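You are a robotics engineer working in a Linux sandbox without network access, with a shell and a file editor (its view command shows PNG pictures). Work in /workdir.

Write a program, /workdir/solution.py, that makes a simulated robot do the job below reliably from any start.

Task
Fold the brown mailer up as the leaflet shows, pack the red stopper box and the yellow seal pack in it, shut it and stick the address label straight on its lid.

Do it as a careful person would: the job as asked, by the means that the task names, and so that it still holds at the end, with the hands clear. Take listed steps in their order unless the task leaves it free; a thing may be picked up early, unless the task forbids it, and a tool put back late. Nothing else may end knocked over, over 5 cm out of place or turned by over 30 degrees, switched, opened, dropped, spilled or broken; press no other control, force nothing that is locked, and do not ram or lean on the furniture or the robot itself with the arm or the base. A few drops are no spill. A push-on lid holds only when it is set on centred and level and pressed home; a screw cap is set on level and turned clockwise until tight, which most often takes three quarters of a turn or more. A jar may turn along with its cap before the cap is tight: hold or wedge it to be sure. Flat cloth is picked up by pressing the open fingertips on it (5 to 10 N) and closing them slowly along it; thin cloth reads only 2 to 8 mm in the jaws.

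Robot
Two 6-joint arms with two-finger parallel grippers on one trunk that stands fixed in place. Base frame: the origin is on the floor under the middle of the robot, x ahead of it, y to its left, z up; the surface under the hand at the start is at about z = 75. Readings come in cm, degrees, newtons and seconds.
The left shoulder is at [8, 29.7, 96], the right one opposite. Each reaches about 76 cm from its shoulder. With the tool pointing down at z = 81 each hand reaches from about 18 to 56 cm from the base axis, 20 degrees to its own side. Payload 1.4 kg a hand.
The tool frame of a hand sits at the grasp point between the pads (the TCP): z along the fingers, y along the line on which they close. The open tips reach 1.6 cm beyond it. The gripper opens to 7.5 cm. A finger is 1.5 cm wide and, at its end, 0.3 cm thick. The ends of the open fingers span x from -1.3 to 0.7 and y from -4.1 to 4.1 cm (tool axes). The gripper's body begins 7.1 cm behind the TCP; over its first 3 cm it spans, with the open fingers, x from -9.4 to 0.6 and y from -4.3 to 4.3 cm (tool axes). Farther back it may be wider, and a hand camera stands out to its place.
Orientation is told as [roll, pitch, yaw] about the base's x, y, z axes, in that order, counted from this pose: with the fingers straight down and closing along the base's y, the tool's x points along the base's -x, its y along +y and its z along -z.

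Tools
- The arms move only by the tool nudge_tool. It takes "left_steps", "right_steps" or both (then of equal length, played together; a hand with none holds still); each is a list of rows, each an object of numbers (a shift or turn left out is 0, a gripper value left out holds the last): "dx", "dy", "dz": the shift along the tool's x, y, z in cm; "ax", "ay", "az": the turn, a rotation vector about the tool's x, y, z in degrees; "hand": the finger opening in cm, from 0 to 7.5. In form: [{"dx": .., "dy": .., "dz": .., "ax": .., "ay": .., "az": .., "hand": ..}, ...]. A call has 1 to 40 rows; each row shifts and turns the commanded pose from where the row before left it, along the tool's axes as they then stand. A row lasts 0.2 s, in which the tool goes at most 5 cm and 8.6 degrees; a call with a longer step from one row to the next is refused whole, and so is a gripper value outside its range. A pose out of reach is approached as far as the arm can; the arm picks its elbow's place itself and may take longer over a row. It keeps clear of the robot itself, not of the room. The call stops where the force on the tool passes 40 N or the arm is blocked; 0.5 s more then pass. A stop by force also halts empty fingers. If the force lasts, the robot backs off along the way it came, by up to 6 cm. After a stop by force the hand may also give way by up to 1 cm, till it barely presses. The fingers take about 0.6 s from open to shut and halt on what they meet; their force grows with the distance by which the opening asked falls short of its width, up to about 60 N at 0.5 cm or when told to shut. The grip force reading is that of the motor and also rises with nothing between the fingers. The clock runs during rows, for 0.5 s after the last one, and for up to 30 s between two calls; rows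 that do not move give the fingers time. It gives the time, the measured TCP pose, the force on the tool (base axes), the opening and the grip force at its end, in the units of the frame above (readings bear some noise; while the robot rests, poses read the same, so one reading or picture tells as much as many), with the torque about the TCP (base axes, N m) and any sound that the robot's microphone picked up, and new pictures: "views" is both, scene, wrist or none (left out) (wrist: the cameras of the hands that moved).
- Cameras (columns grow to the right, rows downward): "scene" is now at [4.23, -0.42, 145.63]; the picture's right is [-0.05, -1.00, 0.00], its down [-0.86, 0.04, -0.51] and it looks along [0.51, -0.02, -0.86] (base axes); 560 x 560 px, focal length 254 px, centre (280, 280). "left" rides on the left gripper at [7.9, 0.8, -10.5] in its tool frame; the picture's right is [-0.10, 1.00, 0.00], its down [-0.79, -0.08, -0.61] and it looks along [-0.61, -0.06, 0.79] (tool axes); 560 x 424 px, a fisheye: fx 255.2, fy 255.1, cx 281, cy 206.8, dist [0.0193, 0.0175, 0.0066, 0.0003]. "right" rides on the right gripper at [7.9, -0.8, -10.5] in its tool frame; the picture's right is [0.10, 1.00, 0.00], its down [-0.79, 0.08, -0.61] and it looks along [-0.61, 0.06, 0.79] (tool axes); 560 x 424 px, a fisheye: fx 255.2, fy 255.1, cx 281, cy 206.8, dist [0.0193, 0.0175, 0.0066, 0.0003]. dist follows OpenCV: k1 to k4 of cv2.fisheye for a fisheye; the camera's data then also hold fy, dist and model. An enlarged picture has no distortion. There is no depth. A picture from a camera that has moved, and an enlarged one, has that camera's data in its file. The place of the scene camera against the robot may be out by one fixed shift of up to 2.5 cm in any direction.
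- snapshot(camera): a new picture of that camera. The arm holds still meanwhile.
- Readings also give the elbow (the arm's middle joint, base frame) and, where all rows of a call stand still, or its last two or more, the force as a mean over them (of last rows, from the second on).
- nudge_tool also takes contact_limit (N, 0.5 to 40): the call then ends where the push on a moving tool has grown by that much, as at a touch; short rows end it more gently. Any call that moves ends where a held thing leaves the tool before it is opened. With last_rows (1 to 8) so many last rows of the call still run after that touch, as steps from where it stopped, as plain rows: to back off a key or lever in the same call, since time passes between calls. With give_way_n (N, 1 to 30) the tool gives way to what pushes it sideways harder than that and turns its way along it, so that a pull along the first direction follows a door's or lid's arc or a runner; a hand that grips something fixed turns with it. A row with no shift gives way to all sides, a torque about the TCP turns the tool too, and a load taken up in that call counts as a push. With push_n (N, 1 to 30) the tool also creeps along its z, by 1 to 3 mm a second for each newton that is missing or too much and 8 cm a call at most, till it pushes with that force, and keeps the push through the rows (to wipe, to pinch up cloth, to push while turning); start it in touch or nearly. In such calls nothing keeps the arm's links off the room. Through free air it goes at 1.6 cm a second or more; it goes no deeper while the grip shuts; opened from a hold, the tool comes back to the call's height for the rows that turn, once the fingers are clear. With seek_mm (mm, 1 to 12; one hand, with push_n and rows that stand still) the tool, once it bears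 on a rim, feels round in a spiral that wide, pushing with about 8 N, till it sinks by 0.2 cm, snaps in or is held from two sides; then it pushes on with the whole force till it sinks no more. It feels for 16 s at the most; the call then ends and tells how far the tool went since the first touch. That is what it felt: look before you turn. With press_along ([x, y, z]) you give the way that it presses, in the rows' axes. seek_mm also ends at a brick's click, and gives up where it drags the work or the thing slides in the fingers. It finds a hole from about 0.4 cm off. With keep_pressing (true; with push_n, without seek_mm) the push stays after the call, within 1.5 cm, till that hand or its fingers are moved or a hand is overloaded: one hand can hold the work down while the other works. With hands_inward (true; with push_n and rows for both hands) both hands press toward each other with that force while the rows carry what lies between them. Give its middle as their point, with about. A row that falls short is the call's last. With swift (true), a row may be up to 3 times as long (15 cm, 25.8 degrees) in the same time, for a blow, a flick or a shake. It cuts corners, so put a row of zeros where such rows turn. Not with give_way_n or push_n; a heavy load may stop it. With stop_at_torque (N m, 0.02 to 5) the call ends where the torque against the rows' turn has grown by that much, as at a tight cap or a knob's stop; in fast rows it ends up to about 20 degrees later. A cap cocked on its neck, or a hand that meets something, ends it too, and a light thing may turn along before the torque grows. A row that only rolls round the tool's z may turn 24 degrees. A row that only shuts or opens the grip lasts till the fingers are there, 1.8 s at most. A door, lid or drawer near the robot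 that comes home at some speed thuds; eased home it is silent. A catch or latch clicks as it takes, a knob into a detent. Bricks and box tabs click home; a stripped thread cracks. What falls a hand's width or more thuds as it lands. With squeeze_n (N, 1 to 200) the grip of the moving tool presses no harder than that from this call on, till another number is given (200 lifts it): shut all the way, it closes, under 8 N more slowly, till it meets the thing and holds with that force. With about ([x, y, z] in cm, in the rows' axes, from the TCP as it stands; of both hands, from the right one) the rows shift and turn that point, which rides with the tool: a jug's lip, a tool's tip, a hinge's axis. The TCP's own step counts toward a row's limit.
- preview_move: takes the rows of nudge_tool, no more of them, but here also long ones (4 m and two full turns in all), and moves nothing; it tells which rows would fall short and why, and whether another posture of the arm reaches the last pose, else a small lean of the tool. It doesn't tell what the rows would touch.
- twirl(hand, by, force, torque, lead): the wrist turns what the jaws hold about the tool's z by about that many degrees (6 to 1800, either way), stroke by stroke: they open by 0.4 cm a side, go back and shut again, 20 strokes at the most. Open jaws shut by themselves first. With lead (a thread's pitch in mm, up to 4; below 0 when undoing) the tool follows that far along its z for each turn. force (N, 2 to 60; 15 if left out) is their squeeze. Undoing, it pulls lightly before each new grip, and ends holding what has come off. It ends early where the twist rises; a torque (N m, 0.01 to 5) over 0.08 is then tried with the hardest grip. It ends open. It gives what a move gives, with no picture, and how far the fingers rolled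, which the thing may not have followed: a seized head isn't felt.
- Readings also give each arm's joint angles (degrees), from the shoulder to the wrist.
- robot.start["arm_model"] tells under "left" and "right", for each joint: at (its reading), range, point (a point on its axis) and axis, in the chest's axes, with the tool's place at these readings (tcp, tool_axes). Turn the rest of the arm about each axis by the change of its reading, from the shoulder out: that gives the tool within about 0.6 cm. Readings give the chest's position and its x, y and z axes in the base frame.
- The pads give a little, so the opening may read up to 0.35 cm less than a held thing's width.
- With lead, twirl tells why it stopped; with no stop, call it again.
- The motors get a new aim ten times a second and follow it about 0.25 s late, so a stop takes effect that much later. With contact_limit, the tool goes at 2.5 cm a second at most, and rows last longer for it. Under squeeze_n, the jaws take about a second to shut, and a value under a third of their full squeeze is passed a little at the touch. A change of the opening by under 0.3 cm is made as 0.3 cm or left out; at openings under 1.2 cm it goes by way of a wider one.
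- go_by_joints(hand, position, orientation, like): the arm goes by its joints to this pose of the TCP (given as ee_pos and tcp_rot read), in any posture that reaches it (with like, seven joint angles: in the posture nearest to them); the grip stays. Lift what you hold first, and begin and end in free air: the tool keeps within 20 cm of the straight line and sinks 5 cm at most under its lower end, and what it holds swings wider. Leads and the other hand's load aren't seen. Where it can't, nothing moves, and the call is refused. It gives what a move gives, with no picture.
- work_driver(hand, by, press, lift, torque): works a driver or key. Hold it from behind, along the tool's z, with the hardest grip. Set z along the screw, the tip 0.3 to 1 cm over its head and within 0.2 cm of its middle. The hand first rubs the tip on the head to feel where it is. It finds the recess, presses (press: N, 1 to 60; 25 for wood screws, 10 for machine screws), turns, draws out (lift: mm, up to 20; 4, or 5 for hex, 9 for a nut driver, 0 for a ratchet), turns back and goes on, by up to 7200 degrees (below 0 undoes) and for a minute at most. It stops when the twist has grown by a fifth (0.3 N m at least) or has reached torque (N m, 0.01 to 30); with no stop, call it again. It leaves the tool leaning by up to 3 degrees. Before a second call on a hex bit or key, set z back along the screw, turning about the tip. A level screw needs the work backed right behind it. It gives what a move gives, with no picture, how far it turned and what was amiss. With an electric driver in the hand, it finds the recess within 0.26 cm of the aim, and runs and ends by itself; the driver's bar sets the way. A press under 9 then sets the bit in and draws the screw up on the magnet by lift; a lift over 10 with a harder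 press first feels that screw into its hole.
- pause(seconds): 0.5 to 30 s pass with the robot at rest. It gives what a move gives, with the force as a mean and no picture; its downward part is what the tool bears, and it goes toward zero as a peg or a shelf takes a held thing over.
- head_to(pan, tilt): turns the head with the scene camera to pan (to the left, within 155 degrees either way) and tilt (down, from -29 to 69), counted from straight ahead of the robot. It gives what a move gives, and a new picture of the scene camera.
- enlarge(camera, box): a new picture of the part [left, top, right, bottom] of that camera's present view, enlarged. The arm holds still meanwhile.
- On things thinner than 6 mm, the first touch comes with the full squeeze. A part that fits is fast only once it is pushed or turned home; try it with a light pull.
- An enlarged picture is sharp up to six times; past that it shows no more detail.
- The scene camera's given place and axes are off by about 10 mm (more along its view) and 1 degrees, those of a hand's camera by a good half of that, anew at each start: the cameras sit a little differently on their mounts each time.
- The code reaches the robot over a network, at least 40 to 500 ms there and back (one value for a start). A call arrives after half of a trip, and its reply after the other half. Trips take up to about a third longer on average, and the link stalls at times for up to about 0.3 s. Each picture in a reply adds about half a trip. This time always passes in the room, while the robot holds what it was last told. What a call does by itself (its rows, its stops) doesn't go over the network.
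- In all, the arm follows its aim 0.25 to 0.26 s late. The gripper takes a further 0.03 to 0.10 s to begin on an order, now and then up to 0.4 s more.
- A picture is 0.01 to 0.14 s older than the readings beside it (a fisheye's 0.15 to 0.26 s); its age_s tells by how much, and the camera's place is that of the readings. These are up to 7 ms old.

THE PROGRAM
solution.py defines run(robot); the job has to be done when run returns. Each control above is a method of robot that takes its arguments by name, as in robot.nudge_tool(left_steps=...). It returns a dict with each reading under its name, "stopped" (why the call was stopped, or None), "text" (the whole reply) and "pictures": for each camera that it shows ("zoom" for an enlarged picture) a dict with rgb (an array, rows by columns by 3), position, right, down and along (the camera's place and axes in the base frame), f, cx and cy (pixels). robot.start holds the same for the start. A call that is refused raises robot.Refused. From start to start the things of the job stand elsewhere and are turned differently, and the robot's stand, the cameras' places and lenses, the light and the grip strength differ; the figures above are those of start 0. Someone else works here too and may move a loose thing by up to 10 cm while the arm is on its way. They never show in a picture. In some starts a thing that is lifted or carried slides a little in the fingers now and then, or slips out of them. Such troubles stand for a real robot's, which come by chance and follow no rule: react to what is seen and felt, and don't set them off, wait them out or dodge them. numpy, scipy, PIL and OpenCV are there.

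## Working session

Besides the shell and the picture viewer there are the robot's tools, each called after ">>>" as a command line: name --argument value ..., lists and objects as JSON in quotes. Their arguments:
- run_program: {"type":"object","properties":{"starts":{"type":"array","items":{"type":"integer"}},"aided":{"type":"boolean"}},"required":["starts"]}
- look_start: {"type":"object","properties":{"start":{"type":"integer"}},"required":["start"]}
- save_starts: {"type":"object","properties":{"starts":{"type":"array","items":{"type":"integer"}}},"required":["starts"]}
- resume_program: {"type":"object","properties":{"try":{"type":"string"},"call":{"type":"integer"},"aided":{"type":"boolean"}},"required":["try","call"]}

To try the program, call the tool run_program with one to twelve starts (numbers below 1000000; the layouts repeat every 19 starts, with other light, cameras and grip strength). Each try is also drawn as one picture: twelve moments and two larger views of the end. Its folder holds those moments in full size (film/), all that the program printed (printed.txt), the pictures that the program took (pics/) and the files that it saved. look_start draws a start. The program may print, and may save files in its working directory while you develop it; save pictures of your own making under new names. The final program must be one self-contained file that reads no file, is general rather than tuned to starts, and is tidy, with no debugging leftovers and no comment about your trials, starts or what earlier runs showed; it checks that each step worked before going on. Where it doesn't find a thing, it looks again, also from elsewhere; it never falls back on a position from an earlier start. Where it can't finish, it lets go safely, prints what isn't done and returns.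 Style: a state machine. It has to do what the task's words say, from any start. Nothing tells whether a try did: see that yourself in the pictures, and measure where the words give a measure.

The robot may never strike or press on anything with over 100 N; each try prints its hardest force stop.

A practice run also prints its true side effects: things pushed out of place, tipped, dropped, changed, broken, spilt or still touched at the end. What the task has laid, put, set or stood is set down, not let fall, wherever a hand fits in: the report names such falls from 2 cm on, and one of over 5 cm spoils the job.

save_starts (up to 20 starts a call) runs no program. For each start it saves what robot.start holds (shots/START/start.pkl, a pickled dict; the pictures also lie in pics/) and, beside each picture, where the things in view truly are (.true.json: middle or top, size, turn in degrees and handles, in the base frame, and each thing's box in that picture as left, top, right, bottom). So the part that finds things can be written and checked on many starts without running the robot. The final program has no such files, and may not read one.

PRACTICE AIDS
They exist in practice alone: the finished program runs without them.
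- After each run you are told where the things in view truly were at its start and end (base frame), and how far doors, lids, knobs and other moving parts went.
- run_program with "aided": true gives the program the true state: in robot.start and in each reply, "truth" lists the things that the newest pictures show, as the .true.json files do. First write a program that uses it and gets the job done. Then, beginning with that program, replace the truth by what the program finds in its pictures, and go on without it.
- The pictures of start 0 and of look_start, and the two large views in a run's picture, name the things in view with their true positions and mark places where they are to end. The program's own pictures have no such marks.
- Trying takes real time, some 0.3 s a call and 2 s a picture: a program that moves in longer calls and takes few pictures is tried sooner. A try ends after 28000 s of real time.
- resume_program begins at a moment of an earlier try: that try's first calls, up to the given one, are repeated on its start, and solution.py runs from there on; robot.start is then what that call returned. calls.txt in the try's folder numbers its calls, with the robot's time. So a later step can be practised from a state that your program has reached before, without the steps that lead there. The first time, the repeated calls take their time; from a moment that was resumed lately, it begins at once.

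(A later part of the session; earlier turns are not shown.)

```bash
cd /workdir/dev; sed -n 1,400p fin/g_job.py
```

```text
def both(crease, value):
    return {f"{hand} {crease}": value for hand in SIDE}


def flap(hand, outer, top, inner):
    return {f"{hand} outer wall": outer, f"{hand} wall top": top, f"{hand} inner wall": inner}


OPEN_BOX = {"front wall": 90, "back wall": 90, **both("front ear", 90), **both("back ear", 90),
            **flap("left", 90, 90, 90), **flap("right", 90, 90, 90)}
UNSEEN = ground((20, -60), (80, 60), 2, FEEDER[2] + 0.5).reshape(-1, 3)


class Bench:
    """What the robot knows of the work before it, and the skills that the steps share."""

    def __init__(self, robot):
        self.arms = Arms(robot)
        self.eyes = Eyes(self.arms)
        self.shape = self.room = self.zone = self.load = None
        self.items, self.stations, self.unseen, self.moved = {}, {}, {}, set()

    @property
    def place(self):
        return vec(*self.shape.origin[:2], heading(self.shape.M[:, 0]))

    def side(self, hand):
        return Side(hand, self.shape.origin, self.shape.M)

    def angle(self, crease):
        return self.shape.angles.get(crease, 0)

    def card(self):
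        return card_points(self.shape.angles)

    def expect(self, angles=(), place=None):
        """Note what a move should have done to the mailer."""
        x, y, yaw = self.place if place is None else place
        self.shape = Shape(vec(x, y, TABLE), turn(EZ, yaw), {**self.shape.angles, **dict(angles)})

    def look(self, ranges=()):
        """See where the mailer is, and how the creases stand that may be anywhere within ranges."""
        ranges, points, fits = dict(ranges), put(self.card(), self.place), []
        low, high = points.min(0), points.max(0)
        for reach in (3, 12):
            view = self.eyes.close((low + high) / 2, (high - low).max() + 3 * reach + 4)
            shape = fit(view, self.shape, ranges, reach)[1]
            fits.append((share_met(view, shape), shape))
            if fits[-1][0] > 0.5:
                break
        share, shape = max(fits, key=lambda result: result[0])
        note("  look", share, vec(*shape.origin[:2], heading(shape.M[:, 0])), *[f"{n} {shape.angles[n]:.0f}" for n in ranges])
        if share < 0.3:
            raise Trouble("the mailer does not look as it should")
        self.expect({name: shape.angles[name] for name in ranges}, vec(*shape.origin[:2], heading(shape.M[:, 0])))

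    def confirm(self):
        """With a hand about to touch it, make sure that the mailer is still where it was."""
        before = self.place
        self.look()
        if not near(self.place, before, (1.2, 1.2, 4)):
            raise Trouble("the mailer has been moved")

    def in_box(self, item):
        return near(self.side("left").local(put(np.zeros(3), item.place)), 0, (5, 8, 1))

    def find(self, name):
        """Look for an item. One that was put in the box and shows nowhere else is hidden by the box's walls."""
        known = self.items.get(name)
        item = known and self.eyes.item_near(name, self.shape, known.place)
        item = item or self.eyes.search(self.eyes.find_item, name, self.shape) or (known and self.in_box(known) and known)
        if not item:
            raise Trouble(f"did not find the {name}")
        self.items[name] = item
        return item

    def obstacles(self, but=None):
        if self.room is None:
            return UNSEEN
        things = [item_points(item) for name, item in self.items.items() if name != but]
        return np.vstack([put(self.card(), self.place), self.room.fixed] + things)

    def travel(self, hand, pose, *more, want=3.0, but=None):
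        self.arms.go(hand, *self.arms.way_to(hand, pose, self.obstacles(but), want), *more)

    def work(self, hand, strokes):
        for speed, way in strokes:
            self.arms.go(hand, *way, speed=speed)

    def reach(self, hand, strokes, confirm=False):
        """Go through free air to where the strokes begin, and make them."""
        (speed, way), *rest = strokes
        if confirm or speed < 3:
            self.travel(hand, way[0])
            if confirm:
                self.confirm()
            self.work(hand, [(speed, way[1:])] * (len(way) > 1) + rest)
        else:
            self.travel(hand, *way)
            self.work(hand, rest)

    def together(self, strokes):
        """Both hands go to where their strokes begin, and make them in step."""
        for hand in SIDE:
            self.travel(hand, strokes[hand][0][1][0])
        self.confirm()
        for (speed, left), (_, right) in zip(strokes["left"], strokes["right"]):
            self.arms.move({"left": left, "right": right}, speed)

    def park(self, *hands):
        for hand in hands or SIDE:
            if np.linalg.norm(self.arms.aim(hand).p - parking(hand).p) > 0.1:
                self.travel(hand, parking(hand))
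            self.arms.anchor(hand)

    def check_hold(self, hand):
        if not 0.08 < self.arms.opening(hand) < 1.5:
            raise Trouble(f"the {hand} hand has no hold on the card")

    def take(self, hand, grip, squeeze=200, confirm=True):
        """Grip an upright part of the mailer from above. Gives the hand's pose."""
        self.reach(hand, [(3, from_above(grip))], confirm)
        self.arms.grip(hand, 0, squeeze)
        self.check_hold(hand)
        return opened(self.arms.pose(hand), 0)

    def release(self, hand, up=8.0, back=0.0):
        """Ease off, open the fingers and draw them away."""
        pose = self.arms.pose(hand)
        self.arms.go(hand, pose, speed=1)
        self.arms.grip(hand, 3)
        self.arms.go(hand, shifted(backed(pose, back), up * EZ), speed=2)

    def lift_off(self, hand, up=9.0):
        pose = self.arms.pose(hand)
        self.arms.go(hand, pose, shifted(pose, up * EZ), speed=2)

    def carry(self, hand, goal):
        aim = self.arms.aim(hand)
        self.arms.go(hand, *[carried(aim, self.place, place) for place in between(self.place, goal)[1:]], speed=1.5)
        self.expect(place=goal)
        self.check_hold(hand)

    def haul(self, hand, grip, goal, squeeze=200):
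        """Take hold of the mailer and slide it to goal. The hand keeps its hold."""
        places = [] if near(self.place, goal, (1, 1, 3)) else self.room.path(self.card(), self.place, goal, hand, grip)
        self.take(hand, grip, squeeze)
        for place in places:
            self.carry(hand, place)
        self.look()
        for _ in range(2):
            if near(self.place, goal, (1, 1, 3)):
                break
            self.carry(hand, goal)
            self.look()

    def haul_by_ear(self, hand, lean, goal):
        """Haul by a back ear. Where that grip is out of reach, another one first brings the mailer nearer."""
        for first, first_lean in [(hand, lean), *itertools.product((hand, OTHER[hand]), (25, 35, 8))]:
            if self.room.allows([Need(first, from_above(ear_grip(self.side(first), first_lean)))]):
                break
        else:
            first, first_lean = hand, lean
        self.haul(first, ear_grip(self.side(first), first_lean), goal)
        if (first, first_lean) != (hand, lean):
            self.release(first)
            if first != hand:
                self.park(first)
            self.haul(hand, ear_grip(self.side(hand), lean), goal)

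    def check_below(self, name, hand):
        """The item as the hand over it sees it. If it does not, the scene camera has to show it there twice."""
        item = self.items[name]
        seen = self.eyes.item_below(hand, name, self.shape, item)
        if not seen and not near(self.unseen.get(name, np.zeros(3)), item.place, (1, 1, 5)):
            self.unseen[name] = item.place
            raise Trouble(f"the {name} is not under the hand")
        return seen or item

    def pick(self, name, hand, grasp):
        above = shifted(taking(grasp, self.items[name].place), 4.5 * EZ)
        self.travel(hand, above)
        slack = self.arms.settle(hand, above.p)
        item = self.check_below(name, hand)
        pose = taking(grasp, item.place)
        if apart(shifted(pose, 4.5 * EZ), above)[0] > 0.4:
            self.arms.go(hand, shifted(pose, slack + 4.5 * EZ), speed=1)
            slack = self.arms.settle(hand, pose.p + 4.5 * EZ)
        self.arms.go(hand, shifted(pose, slack), speed=1)
        if self.arms.pose(hand).p[2] > pose.p[2] + 1.3:
            raise Trouble(f"a finger came down on something beside the {name}")
        self.arms.settle(hand, pose.p, 1)
        self.arms.grip(hand, 0, 25)
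        if abs(self.arms.opening(hand) + 0.15 - item.size[1]) > 0.6:
            raise Trouble(f"did not get the {name} squarely")
        self.load = name, hand, grasp
        self.arms.go(hand, opened(shifted(pose, 5.5 * EZ), 0), speed=1)

    def check_load(self):
        name, hand, _ = self.load
        if self.arms.opening(hand) < self.items[name].size[1] - 1:
            self.load = None
            raise Trouble(f"the {name} slipped out of the fingers")

    def set_down(self, place, heights, floor=0.0):
        """Lower the carried item onto place, by way of these heights, and open the fingers."""
        name, hand, grasp = self.load
        self.check_load()
        slack = self.arms.settle(hand, setting(grasp, place, heights[0]).p)
        for height in heights[1:]:
            pose = setting(grasp, place, height)
            self.arms.go(hand, shifted(pose, slack), speed=1)
            if self.arms.pose(hand).p[2] > pose.p[2] + 1.3:
                self.arms.go(hand, setting(grasp, place, heights[0]), speed=1)
                raise Trouble(f"the {name} met something on its way down")
        self.check_load()
        self.arms.settle(hand, setting(grasp, place, floor + 0.05).p, 2)
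        self.arms.grip(hand, min(7.5, self.items[name].size[1] + (0.7 if floor else 2)))
        self.items[name], self.load = self.items[name]._replace(place=place), None

    def set_on_table(self, place):
        name, hand, grasp = self.load
        self.travel(hand, setting(grasp, place, 5.5), want=5.5, but=name)
        self.set_down(place, (5.5, 0.7))
        self.arms.go(hand, shifted(self.arms.aim(hand), 5.5 * EZ), speed=1.5)

    def put_aside(self, name, busy):
        """Move an item off the busy points, to where it is easy to take. Tells whether there was a way to."""
        item, other = (self.items[key] for key in sorted(SIZES, key=lambda key: key != name))
        choice = find_grasp(self.room, item, self.obstacles(name), GRASPS, SIDE)
        box = put(card_points(OPEN_BOX), self.stations["lid"])
        there = choice and spare_place(self.room, item, other, choice, busy, box)
        note("aside", name, choice, item.place, there and there.place)
        if not there:
            return False
        self.pick(name, *choice)
        self.set_on_table(there.place)
        self.moved.add(name)
        self.park()
        return True

    def clear(self, places):
        """Put aside the items that lie where the mailer will pass."""
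        busy = np.vstack([self.zone, sweep(self.card()[::3], [self.place, *places])])
        tree = cKDTree(busy[:, :2])
        for name in SIZES:
            if tree.query(item_points(self.find(name))[:, :2])[0].min() < (0.3 if name in self.moved else 1.5):
                self.put_aside(name, np.vstack([busy, put(FLAT, self.stations["back ears"])]))

    def let_go(self):
        """After trouble: put back what is carried, free the fingers and take the hands away."""
        def free(hand):
            pose, opening = self.arms.pose(hand), self.arms.opening(hand)
            if np.linalg.norm(pose.p - parking(hand).p) > 3:
                self.arms.go(hand, pose, speed=1)
                self.arms.grip(hand, min(7.5, opening + 2 * (opening > 0.05)))
                self.arms.go(hand, backed(pose, 3), shifted(backed(pose, 5), 4 * EZ), speed=1)

        steps = [lambda: self.load and self.set_on_table(self.items[self.load[0]].place)]
        steps += [functools.partial(step, hand) for step in (free, self.park) for hand in ("right", "left")]
        for step in steps:
            try:
                step()
            except Trouble as trouble:
                print("While letting go:", trouble)
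        self.load = None


class Job(Bench):
    """The state machine.

    A state starts with the hands parked. It looks whether its step is done and, if so, gives the next state.
    If not, it does the step and gives itself, so that the result is checked.
    """

    def __init__(self, robot):
        super().__init__(robot)
        self.visits, self.latched = Counter(), set()

    def run(self):
        state = self.survey
        while state:
            self.visits[state] += 1
            note("==", state.__name__, self.visits[state], "t", self.arms.now["time"])
            if self.visits[state] > self.TRIES.get(state.__name__, 6):
                steps = list(self.LEFT_TO_DO)
                print("Not done:", "; ".join(self.LEFT_TO_DO[step] for step in steps[steps.index(state.__name__):]))
                return
            try:
                self.park()
                state = state()
            except Trouble as trouble:
                print(f"Trouble in {state.__name__}: {trouble}")
                note("TROUBLE", trouble)
                self.let_go()

    TRIES = {"survey": 3, "fold_back_ears": 14, "fold_front_ears": 7, "pack": 10}
    LEFT_TO_DO = {
        "survey": "finding the things", "fold_back_ears": "the back ears", "raise_front_wall": "the front wall",
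        "fold_front_ears": "the front ears", "roll_left_side": "the back and left walls",
        "roll_right_side": "the right wall", "pack": "packing", "shut_lid": "shutting the lid", "stick_label": "the label"}

    def survey(self):
        """Find everything, get cameras and hands to agree, and choose where each step is done."""
        self.room = None
        for self.eyes.gaze in GAZES:
            self.eyes.wide()
            self.shape = self.eyes.find_blank()
            if self.shape:
                break
        else:
            raise Trouble("did not find the flat mailer")
        sightings = {hand: self.sight(hand) for hand in SIDE}
        self.confirm()
        self.expect(place=self.place + self.eyes.calibrate(sightings))
        label = self.eyes.search(self.eyes.find_label)
        if label is None:
            raise Trouble("did not find the label")
        self.room = self.eyes.map_room(self.shape, [self.find(name) for name in SIZES], label)
        self.plan()
        return self.fold_back_ears

    def sight(self, hand):
        seen = []
        for spot, lean in POSTURES:
            if len(seen) < 3:
                self.travel(hand, Side.of(hand, np.zeros(3)).tip(spot, lean))
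                seen += filter(None, [self.eyes.sight(hand, self.shape)])
        self.park(hand)
        if len(seen) < 2:
            raise Trouble(f"the {hand} hand's camera did not see the mailer")
        return seen

    def plan(self):
        half_done = card_points({**OPEN_BOX, **flap("right", 0, 0, 0)})[::3]
        wishes = {"back ears": ((35, 2, 0), FLAT, both_ears_needs),
                  "front wall": ((43, 2, 0), FLAT, front_wall_needs, FRONT_WALL_WAYS),
                  "front ears": ((37, 0, 0), FLAT, front_ears_needs),
                  "lid": ((43, 7, 0), card_points(OPEN_BOX)[::3], lid_needs)}
        self.stations = {name: self.room.station(*wish) for name, wish in wishes.items()}
        self.stations["left side"] = self.room.station(self.stations["front ears"] + (3, 0, 0), FLAT, left_side_needs)
        self.stations["right side"] = self.room.station(self.stations["lid"], half_done, right_side_needs)
        note("stations", *self.stations.values())
        scoop = poses_of(side_scoop(Side.of("left", self.stations["left side"])))
        places = [self.stations[name] for name in ("front wall", "front ears", "left side")]
        self.zone = np.vstack([sweep(FLAT, places), put(half_done, self.stations["right side"]),
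                               [pose.p + vec(x, 1, 0) for pose in scoop for x in (-1, 2, 5)]])

    def fold_back_ears(self):
        self.look(both("back ear", (0, 110)))
        flat = [hand for hand in SIDE if self.angle(hand + " back ear") < 74]
        if not flat:
            return self.raise_front_wall
        for hand, lean in itertools.product(flat, (4, 14)):
            if self.room.allows(back_ear_needs(hand, lean, self.place)):
                self.clear([self.place])
                self.fold_back_ear(hand, lean)
                return self.fold_back_ears
        hand, goal = OTHER[flat[0]], self.stations["back ears"]
        if len(flat) == 1 and self.room.allows([Need(hand, from_above(ear_grip(self.side(hand))))]):
            self.clear([goal])
            self.haul(hand, ear_grip(self.side(hand)), goal)
            self.release(hand)
        else:
            pair, goal = shoves(self.room, self.place, goal)[0]
            note("shove", pair, goal)
            self.clear([goal])
            self.together({hand: peg_shove(hand, pair, self.place, goal) for hand in SIDE})
            self.expect(place=goal)
        return self.fold_back_ears

    def fold_back_ear(self, hand, lean):
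        ear, holder = hand + " back ear", OTHER[hand]
        self.reach(holder, ear_hold(self.side(holder), lean), confirm=True)
        self.look()
        for drag in (5, 6.5, 8):
            if self.angle(ear) < 8:
                self.reach(hand, ear_lift(self.side(hand), lean, drag))
                self.expect({ear: 10})
                self.look({ear: (0, 35)})
        if self.angle(ear) < 8:
            raise Trouble(f"the {ear} did not come up")
        self.reach(hand, ear_fold(self.side(hand), lean))
        self.expect({ear: 88})
        self.lift_off(holder)

    def raise_front_wall(self):
        self.look({"front wall": (0, 110)})
        wall, station = self.angle("front wall"), self.stations["front wall"]
        if wall > (84.5 if self.visits[self.raise_front_wall] < 4 else 80):
            return self.fold_front_ears
        hand, lean = self.room.choose(FRONT_WALL_WAYS, front_wall_needs, station)
        holder, flat = OTHER[hand], wall < 28
        if flat or not self.room.allows(wall_fold_needs(hand, self.place)):
            self.clear([station])
            self.haul_by_ear(holder, lean, station)
            if flat:
                self.start_front_wall(hand)
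            else:
                self.release(holder)
```

```bash
cd /workdir/dev; sed -n 400,790p fin/g_job.py; cat fin/z_dev.py fin/z_run.py
```

```text
                self.release(holder)
        self.reach(holder, base_hold(self.side(holder)))
        if not flat:
            self.reach(hand, [(2, [wall_finger(self.side(hand), -15, z) for z in (7, 2)])])
        self.look({"front wall": (0, 110)})
        if self.angle("front wall") < 26:
            raise Trouble("the front wall did not come up")
        self.work(hand, wall_fold(self.side(hand), max(36, self.angle("front wall")), wall > 70))
        self.expect({"front wall": 88, **both("front ear", -20)})
        self.lift_off(holder, 11)
        self.park()
        self.look(both("front ear", (-50, 10)))
        return self.raise_front_wall

    def start_front_wall(self, hand):
        """The other hand tips the blank up by its ear, so that a finger gets under the front wall and can bend it."""
        holder = OTHER[hand]
        above, under = wall_scoop(self.side(hand))
        level = self.arms.aim(holder)
        self.reach(hand, [above])
        self.arms.go(holder, nose_up(self.side(holder), level), speed=0.6)
        self.work(hand, [under])
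        self.arms.go(holder, shifted(level, self.side(holder).along(-0.5, 0, 0)), speed=0.6)
        self.expect({"front wall": 22}, self.place + (0.7, 0, 0))
        self.release(holder)
        approach, (speed, press) = front_hold(self.side(holder))
        self.reach(holder, [approach])
        self.arms.move({holder: press, hand: wall_prop(self.side(hand))}, speed)
        self.look({"front wall": (0, 45)})
        self.work(hand, wall_start(self.side(hand)))
        self.expect({"front wall": 38})
        self.lift_off(holder, 4)

    def fold_front_ears(self):
        self.look(both("front ear", (-50, 110)))
        open_ears = [hand for hand in SIDE if self.angle(hand + " front ear") < 70]
        if not open_ears:
            return self.roll_left_side
        hand = open_ears[0]
        ear, holder, station = hand + " front ear", OTHER[hand], self.stations["front ears"]
        self.clear([station])
        self.haul_by_ear(holder, 8, station)
        strokes = front_ear_fold(self.side(hand), max(10, self.angle(ear)))
        self.reach(hand, strokes[:2])
        self.check_hold(hand)
        self.work(hand, strokes[2:])
        self.expect({ear: 86})
        self.release(holder)
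        return self.fold_front_ears

    def side_is_done(self, hand, more=()):
        self.look({**dict(more), **flap(hand, (0, 92), (0, 95), (-10, 110))})
        if hand in self.latched and self.angle(hand + " outer wall") > 80:
            self.expect({**flap(hand, 90, 90, 90), hand + " front ear": 90, hand + " back ear": 90})
            return True
        self.latched.discard(hand)
        return False

    def roll_left_side(self):
        if self.side_is_done("left", {"back wall": (0, 95)}):
            return self.roll_right_side
        self.clear([self.stations["left side"]])
        self.raise_back_wall()
        self.roll_side("left", 15)
        self.release("right")
        return self.roll_left_side

    def raise_back_wall(self):
        """The left hand starts the back wall by its ear; the right one takes over and holds it upright."""
        first = self.angle("back wall") < 22
        if first:
            station = self.stations["front ears"]
            if not near(self.place, station, (1.5, 2.5, 7)):
                self.haul_by_ear("left", 8, station)
                self.release("left")
            side = self.side("left")
            grip = self.take("left", ear_grip(side, -2))
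            self.arms.go("left", *[back_wall_at(side, grip, 0, angle) for angle in (0, 15, 38)], speed=0.8)
            self.expect({"back wall": 37})
            self.look({"back wall": (15, 50)})
        side, start = self.side("right"), self.angle("back wall")
        grip = self.take("right", ear_grip(side, start - 36, start), confirm=not first)
        self.arms.go("right", back_wall_at(side, grip, start, start), speed=0.8)
        if first:
            self.release("left", 0, 7)
            self.arms.go("left", Pose(self.arms.aim("left").p + side.along(-3, -10, 3), self.side("left").tool(0, 10, 20)))
        slide, aim = np.clip(self.stations["left side"][0] - self.place[0], 0, 4), 88
        steps = zip(np.linspace(start, aim, 5), np.linspace(0, slide, 5))
        self.arms.go("right", *[back_wall_at(side, grip, start, angle, 4, shift) for angle, shift in steps], speed=0.8)
        self.expect({"back wall": 87}, self.place + (0.8 * slide, 0, 0))
        for tolerance in (1.5, 2, 2.5, 3.5):
            self.check_hold("right")
            self.look({"back wall": (65, 98)})
            if abs(self.angle("back wall") - 88) < tolerance:
                return
            aim += 88 - self.angle("back wall")
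            self.arms.go("right", back_wall_at(side, grip, start, aim, 5, slide), speed=0.8)
        raise Trouble("the back wall did not come upright")

    def roll_right_side(self):
        if self.side_is_done("right"):
            self.expect(OPEN_BOX)
            return self.pack
        self.haul("left", wall_grip(self.side("left")), self.stations["right side"], 25)
        self.roll_side("right", 20)
        self.release("left", 7)
        return self.roll_right_side

    def roll_side(self, hand, tilt):
        """With the other hand holding the mailer: roll a side flap over the ears and seat its tabs."""
        holder, outer, clicks = OTHER[hand], hand + " outer wall", self.arms.clicks
        if self.angle(outer) > 80:
            last = side_roll(self.side(hand))[0][1][-1]
            self.reach(hand, [(1.5, [shifted(last, 7 * EZ), last])])
        else:
            above, under = side_scoop(self.side(hand))
            level, flat = self.arms.aim(holder), self.angle(outer) < 25
            self.reach(hand, [above])
            if flat:
                self.arms.go(holder, leaned(self.side(holder), level, tilt), speed=0.6)
            self.work(hand, [under])
            if flat:
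                self.arms.go(holder, level, speed=0.6)
                self.expect({outer: 17})
                self.look({outer: (0, 35)})
            self.work(hand, side_roll(self.side(hand)))
            self.expect({**flap(hand, 90, 92, 55), hand + " front ear": 90, hand + " back ear": 90})
            self.look({hand + " wall top": (0, 100), hand + " inner wall": (0, 100)})
            if self.angle(hand + " wall top") + self.angle(hand + " inner wall") < 70:
                raise Trouble(f"the {hand} flap did not roll over")
        self.work(hand, side_clinch(self.side(hand)))
        self.expect(flap(hand, 90, 80, 100))
        self.seat_tabs(hand, clicks)
        self.arms.grip(hand, 2.2)
        side = self.side(hand)
        self.arms.go(hand, palm(side, 0, 2.2, 2.5), opened(wall_grip(side), 2.2), speed=1)
        self.arms.go(hand, opened(shifted(wall_grip(side), 7 * EZ), 3), speed=2)
        if self.arms.clicks > clicks:
            self.latched.add(hand)
            self.expect(flap(hand, 90, 90, 90))

    def seat_tabs(self, hand, clicks):
        """Press the wall's top with the jaws lightly shut, till its tabs click into their slots."""
        for force in (13, 16, 20):
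            self.look()
            side = self.side(hand)
            self.arms.grip(hand, 0, 5)
            self.arms.go(hand, palm(side, 4), palm(side, force), speed=0.4)
            if self.arms.clicks == clicks:
                rocked = [swung(palm(side, force), side.at(0, 9.5, 7.5), turn(side.M @ EX, a)) for a in (4, -4, 0)]
                self.arms.go(hand, *rocked, speed=0.3)
            if self.arms.clicks > clicks:
                return
            self.arms.go(hand, opened(self.arms.pose(hand), 0), speed=1)
            self.arms.grip(hand, 0)

    def pack(self):
        self.look()
        if not near(self.place, self.stations["lid"], (2, 2.5, 6)):
            self.haul("left", wall_grip(self.side("left")), self.stations["lid"], 25)
            self.release("left", 7)
            return self.pack
        for name, v in SEATS.items():
            item = self.find(name)
            u_low, v_low, _ = self.side("left").local(put(corners(item.size), item.place)).min(0)
            u_high, v_high, _ = self.side("left").local(put(corners(item.size), item.place)).max(0)
            inside = self.in_box(item)
            note("seat", name, vec(u_low, u_high, v_low, v_high))
            if inside and u_low > -5.4 and -8.2 < v_low and v_high < (8.2 if v > 0 else 0.4):
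                continue
            choice = find_grasp(self.room, item, self.obstacles(name), PACKING)
            if choice:
                self.put_in(name, choice[1], v)
            elif inside:
                continue
            elif not self.put_aside(name, put(self.card(), self.place)):
                raise Trouble(f"found no way to take the {name}")
            return self.pack
        return self.shut_lid

    def put_in(self, name, grasp, v):
        self.pick(name, "left", grasp)
        way = packing_way(grasp, self.place, v)
        self.travel("left", way[0], want=5.5, but=name)
        self.check_load()
        self.look()
        self.arms.go("left", *packing_way(grasp, self.place, v), speed=2)
        self.set_down(vec(*put(vec(0.4, v, 0), self.place)[:2], self.place[2]), (9.2, 5, 1.1), CARD)
        out = shifted(self.arms.aim("left"), self.side("left").along(-1, -0.4 * np.sign(v), 10))
        self.arms.go("left", out, speed=1.2)
        self.arms.go("left", shifted(out, self.side("left").along(-3.5, 16 - v, 2)))

    def shut_lid(self):
        self.look({"lid": (-10, 95), "tuck flap": (-15, 100), **both("lid wing", (-5, 95))})
        lid = self.angle("lid")
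        if lid > 84:
            self.expect({"lid": 90, "tuck flap": 90, **both("lid wing", 90)})
            return self.stick_label
        if lid > 58:
            raise Trouble("the tuck flap is outside the front wall")
        if lid < 18 or min(self.angle(hand + " lid wing") for hand in SIDE) < 70:
            self.fold_wings()
        elif lid < 40:
            self.lower_lid()
        if self.angle("lid") < 36:
            raise Trouble("the lid did not stay down")
        holder = self.side("left")
        self.reach("left", brace(holder))
        self.crease_tuck(holder)
        self.tuck_in(holder)
        return self.shut_lid

    def fold_wings(self):
        lid = max(self.angle("lid"), -4)
        self.together({hand: wing_fold(self.side(hand), min(self.angle(hand + " lid wing"), 65), lid) for hand in SIDE})
        for hand in SIDE:
            self.check_hold(hand)
        self.expect({"lid": 47, "tuck flap": -5, **both("lid wing", 90)})
        self.arms.go("right", wing_grip(self.side("right"), 95, 49, down=5))
        self.leave_wing("left")
        self.lower_lid(held=True)

    def leave_wing(self, hand):
        pose = self.arms.pose(hand)
        self.arms.go(hand, pose)
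        self.arms.grip(hand, 1.5)
        self.arms.go(hand, backed(pose, 5.5), speed=1)
        self.arms.go(hand, shifted(backed(pose, 5.5), self.side(hand).along(3, 5, 3)))

    def lower_lid(self, held=False):
        """A fingertip bends the lid down so far that it springs back to half shut."""
        self.look({"lid": (15, 60)})
        side, lid = self.side("left"), self.angle("lid")
        self.reach("left", [(3, [on_lid(side, lid, gap=4), on_lid(side, lid, gap=1)]), (0.6, [on_lid(side, lid, 2.5)])])
        if held:
            self.leave_wing("right")
        goal, force = 66, 4
        for _ in range(2):
            steps = zip(np.linspace(lid, goal, 4), np.linspace(2.5, force, 4))
            self.arms.go("left", *[on_lid(side, *step) for step in steps], speed=0.8)
            for _ in range(3):
                u, _, z = side.local(self.arms.point("left", LID_TOUCH)) - HINGE
                short = goal - 1 - np.degrees(np.arctan2(-u, z))
                note("lid short", short, force)
                if not 2.5 < short < 30:
                    break
                force += short / 3
                self.arms.go("left", on_lid(side, goal, force), speed=0.5)
            self.arms.go("left", *[on_lid(side, goal, force)] * 3, on_lid(side, goal), on_lid(side, 42, gap=2), speed=1)
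            self.expect({"lid": 44, "tuck flap": 0})
            self.look({"lid": (15, 60)})
            side, lid = self.side("left"), self.angle("lid")
            if lid > 41:
                break
            goal += min(10, 47 - lid)

    def braced(self, holder, stroke, pushes):
        """The right hand makes a stroke while the left one pushes back on the lid's hinge."""
        self.arms.move({"right": stroke[1], "left": [bracing(holder, push) for push in pushes]}, stroke[0])

    def crease_tuck(self, holder):
        self.look({"lid": (30, 58)})
        if self.angle("tuck flap") < 8:
            strokes = tuck_start(self.side("right"), self.angle("lid"), self.angle("tuck flap"))
            self.reach("right", strokes[:2])
            self.check_hold("right")
            self.work("right", strokes[2:])
            self.expect({"lid": 45, "tuck flap": 12})
            self.look({"lid": (30, 58), "tuck flap": (0, 30)})
        for _ in range(3):
            if self.angle("tuck flap") > 42:
                return
            approach, fold, away = tuck_fold(self.side("right"), self.angle("lid"), self.angle("tuck flap"))
            self.reach("right", [approach])
            self.braced(holder, fold, (2.5, 3.5, 4))
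            self.braced(holder, away, (2, 1.5))
            self.expect({"lid": 44, "tuck flap": 50})
            self.look({"lid": (25, 62), "tuck flap": (0, 75)})
        if self.angle("tuck flap") <= 42:
            raise Trouble("the tuck flap did not take a crease")

    def tuck_in(self, holder):
        """Push the tuck flap under, take that corner between the fingers and lead it down behind the front wall."""
        side, start, extra = self.side("right"), np.clip(self.angle("lid"), 40, 48), np.zeros(3)

        def lag(lid):
            """How far the near finger is off its spot on the flap; the force is put right by that."""
            tip = side.local(self.arms.point("right", side.finger(-1, self.arms.opening("right"))))
            off = (tuck_spot(lid) - tip) * (1, 0, 1)
            extra[:] += np.clip(off, -1.5, 1.5) * (1.07, 0, 2.67) * (np.abs(off) > 0.25)
            note("lag", lid, off, extra)
            return off

        def corner(lid, opening, down=0.0):
            force = TUCK_PUSH * slant(lid + TUCKED + 90) + down * slant(lid + 90) + extra
            return near_finger(side, tuck_spot(lid), 32 + (lid - start) / 2, opening, force)

        approach, under = tuck_under(side, self.angle("lid"), self.angle("tuck flap"), start)
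        self.reach("right", [approach])
        self.braced(holder, under, np.linspace(2, 4, 6))
        for _ in range(4):
            if lag(start) @ slant(start + TUCKED + 90) < 0.5:
                break
            self.arms.go("right", corner(start, 5.6), speed=0.5)
        else:
            raise Trouble("the tuck flap did not go under the lid")
        span = 3.8 / np.sin(np.radians(122 - start)) + 0.2
        self.arms.go("right", *[corner(start, opening) for opening in (5.2, span + 0.4, span)], speed=0.5)
        lag(start)
        for step in range(1, 9):
            lid = min(start + 7 * step, 67)
            self.arms.go("right", corner(lid, span, min(3, 1.5 * step)), speed=0.5)
            if lag(lid)[2] > -0.5 and lid == 67:
                break
        over, home = lid_home(side, 67)
        self.braced(holder, over, (1, 0))
        self.work("right", [home])
        self.expect({"lid": 90, "tuck flap": 90})
        self.arms.go("left", bracing(holder, None, 1), bracing(holder, None, 2, 8), speed=1.5)
        self.lift_off("right", 8)

    def stick_label(self):
        self.look({"lid": (60, 95)})
        if self.angle("lid") < 84:
            return self.shut_lid
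        (u, v, askew), overlap = self.eyes.label_at(put(vec(0, -1.75, 7.5), self.place), self.shape.M)
        note("on lid", u, v, askew, overlap)
        if overlap > 0.7 and self.visits[self.stick_label] > 1:
            print(f"Done. The label lies {abs(askew):.0f} degrees off straight.")
            return None
        held = self.take_label()
        lay = label_lay(self.place, held)
        self.work("right", lay[:2])
        left = self.side("left")
        first = dab(left, 2, -0.5)
        self.reach("left", [(3, [shifted(first[0], 4.5 * EZ), first[0]]), (0.6, first[1:])])
        self.work("right", lay[2:])
        self.park("right")
        spots = ((0, -1.75), (-3.2, 0.2), (-3.2, -3.7), (0, -3.7), (3.2, -3.7), (3.2, 0.2))
        self.arms.go("left", first[1], first[0], speed=1)
        for spot in spots:
            above, on, pressing = dab(left, *spot)
            self.arms.go("left", above, speed=2)
            self.arms.go("left", on, pressing, pressing, on, above, speed=0.7)
        self.lift_off("left", 6)
        return self.stick_label

    def take_label(self):
        """Peel the label off its feeder and bring it over the lid. Gives how it sits in the fingers."""
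        label = self.eyes.search(self.eyes.find_label)
        if label is None:
            raise Trouble("did not find the label")
        for spare, azimuth, pitch in itertools.product((ROOMY, (2, -1)), (35, 28, 42, 20, 50), (20, 28, 35, 12)):
            pinch, held = label_pinch(label, azimuth, pitch)
            strokes = label_take(label, pinch)
            poses = poses_of(strokes + label_lay(self.place, held)) + [label_shown(self.place, held)]
            if all(self.room.admits("right", pose, -1.2, spare) for pose in poses):
                break
        else:
            raise Trouble("cannot reach the label")
        note("label grasp", azimuth, pitch, spare)
        self.reach("right", strokes[:2])
        self.arms.settle("right", pinch.p, 2)
        self.arms.grip("right", 0, 15)
        if self.arms.opening("right") < 0.015:
            self.arms.grip("right", 4.5)
            pinch = label_pinch(label, azimuth, pitch, 3)[0]
            self.arms.settle("right", pinch.p, 2)
            self.arms.grip("right", 0, 15)
        self.work("right", label_take(label, pinch)[2:])
        self.look()
        self.travel("right", label_shown(self.place, held), want=8)
        M = self.arms.pose("right").R @ held.axes
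        (u, v, askew), overlap = self.eyes.label_at(self.arms.point("right", TIP) - M @ held.tip, M)
        note("in hand", u, v, askew, overlap)
        seen = overlap > 0.75 and np.hypot(u, v) < 3.5
        if not seen and self.arms.opening("right") < 0.015:
            raise Trouble("the label is not in the fingers")
        if not seen:
            return held
        # The label droops, so its picture overstates how deep it sits.
        return Held(held.axes @ turn(EZ, askew), (held.tip - vec(0.6 * u, v, 0)) @ turn(EZ, askew))


def run(robot):
    job = Job(robot)
    job.run()
import pickle as _pickle, time as _time
_LOG = []
def note(*a):
    def f(x):
        if isinstance(x, (float, np.floating)): return '%.2f' % x
        if isinstance(x, np.ndarray): return str(np.round(x, 1).tolist()).replace(' ', '')
        return str(x)
    print(len(_LOG), *map(f, a), file=open('log.txt', 'a'))
class Logged:
    def __init__(s, robot):
        s.robot = robot; s.start = robot.start; s.Refused = robot.Refused; s.last = dict(robot.start); s.said = {}
    def __getattr__(s, name):
        def call(**k):
            r = getattr(s.robot, name)(**k); s.last.update(r)
            keep = {a: b for a, b in s.last.items() if a not in ('text', 'arm_model', 'heard', 'pictures', 'truth') and 'reach' not in a}
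            keep.update({a: b for a, b in r.items() if a != 'text'})
            _LOG.append((name, k, keep))
            for a, b in r.items():
                if (a in ('heard', 'stopped') and b) or 'out of reach' in a: note('  !!', a, str(b)[:170])
            if name == 'preview_move': note('  preview', r['text'][-150:].replace('\n', ' '))
            for h in SIDE:
                if h + '_steps' in k and name == 'nudge_tool':
                    p, R = vec(*r[h + '_ee_pos']), from_rpy(r[h + '_tcp_rot'])
                    note('   .', h[0], 't%.0f' % r['time'], 'tip', p + R @ TIP, 'F', vec(*r[h + '_ft_force']), 'o', r[h + '_opening'])
            if name == 'enlarge':
                out = []
                for t in [t for t in r.get('truth', []) if 'centre' in t]:
                    n = t['name'].replace('brown mailer', '').strip().replace('left ', 'L').replace('right ', 'R').replace('front ', 'f').replace('back ', 'b').replace(' wall', '').replace('lid wing', 'wing').replace(' flap', '')
                    v = round(t['now']) if 'now' in t else '%s %s %s' % (str(t['centre']).replace(' ', ''), t['yaw'] + (90 if n in ('', 'address label') else 0), t['tilt'])
                    if s.said.get(n, 0) != v: out.append('%s %s' % (n[:6] or 'M', v))
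                    s.said[n] = v
                if out: note('  T', '; '.join(out))
            return r
        return call
def save_log(): _pickle.dump(_LOG, open('log.pkl', 'wb'))
_CFG = dict(stop=None, troubles=4, resume=None, until=1500)
#CFG
class _Halt(Exception): pass
_STATES, _note, _JOB = {}, note, []
def _snap(j):
    a, e = j.arms, j.eyes
    return dict(shape=j.shape and (j.shape.origin, j.shape.M, dict(j.shape.angles)), room=j.room and (j.room.outline, j.room.fixed), zone=j.zone,
                items={n: tuple(i) for n, i in j.items.items()}, stations=dict(j.stations), moved=set(j.moved), latched=set(j.latched),
                skew=dict(a.skew), offset=dict(a.offset), told={h: tuple(p) for h, p in a.told.items()}, unsure=set(a.unsure), fix=e.fix, tint=e.tint, gaze=e.gaze, hc=dict(e.hand_cameras),
                now={k: v for k, v in a.now.items() if k not in ('pictures', 'truth', 'text')})
def _restore(j, d):
    a, e = j.arms, j.eyes
    j.shape = Shape(*d['shape']); j.room = Room(a, *d['room']); j.zone = d['zone']; j.items = {n: Item(*i) for n, i in d['items'].items()}
    j.stations, j.moved, j.latched = d['stations'], d['moved'], d['latched']; a.skew, a.offset, a.unsure = d['skew'], d['offset'], d['unsure']
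    a.told = {h: Pose(*p) for h, p in d['told'].items()}; e.fix, e.tint, e.gaze = d['fix'], d['tint'], d['gaze']; a.now.update(d['now']); e.hand_cameras = d.get('hc') or {h: (np.zeros(3), None) for h in SIDE}
def note(*a):
    _note(*a)
    if a[0] == '==':
        _STATES[len(_LOG)] = a[1], _snap(_JOB[0]); _pickle.dump(_STATES, open('states.pkl', 'wb'))
        if a[1] == _CFG['stop'] or a[4] > _CFG['until']: raise _Halt
    if a[0] == 'TROUBLE':
        _CFG['troubles'] -= 1
        if _CFG['troubles'] <= 0: raise _Halt
def run(robot):
    robot = Logged(robot); keep = None
    if _CFG['resume']:
        name, keep = _pickle.load(open('/workdir/runs/%s/states.pkl' % _CFG['resume'][0], 'rb'))[_CFG['resume'][1]]
        robot.start = {**keep['now'], **robot.start}; robot.last = dict(robot.start)
    job = Job(robot); _JOB.append(job)
    if keep:
        _restore(job, keep); job.eyes.wide()
        def survey(): return getattr(job, name)
        job.survey = survey
    try: job.run()
    except _Halt: pass
    finally: save_log()
```

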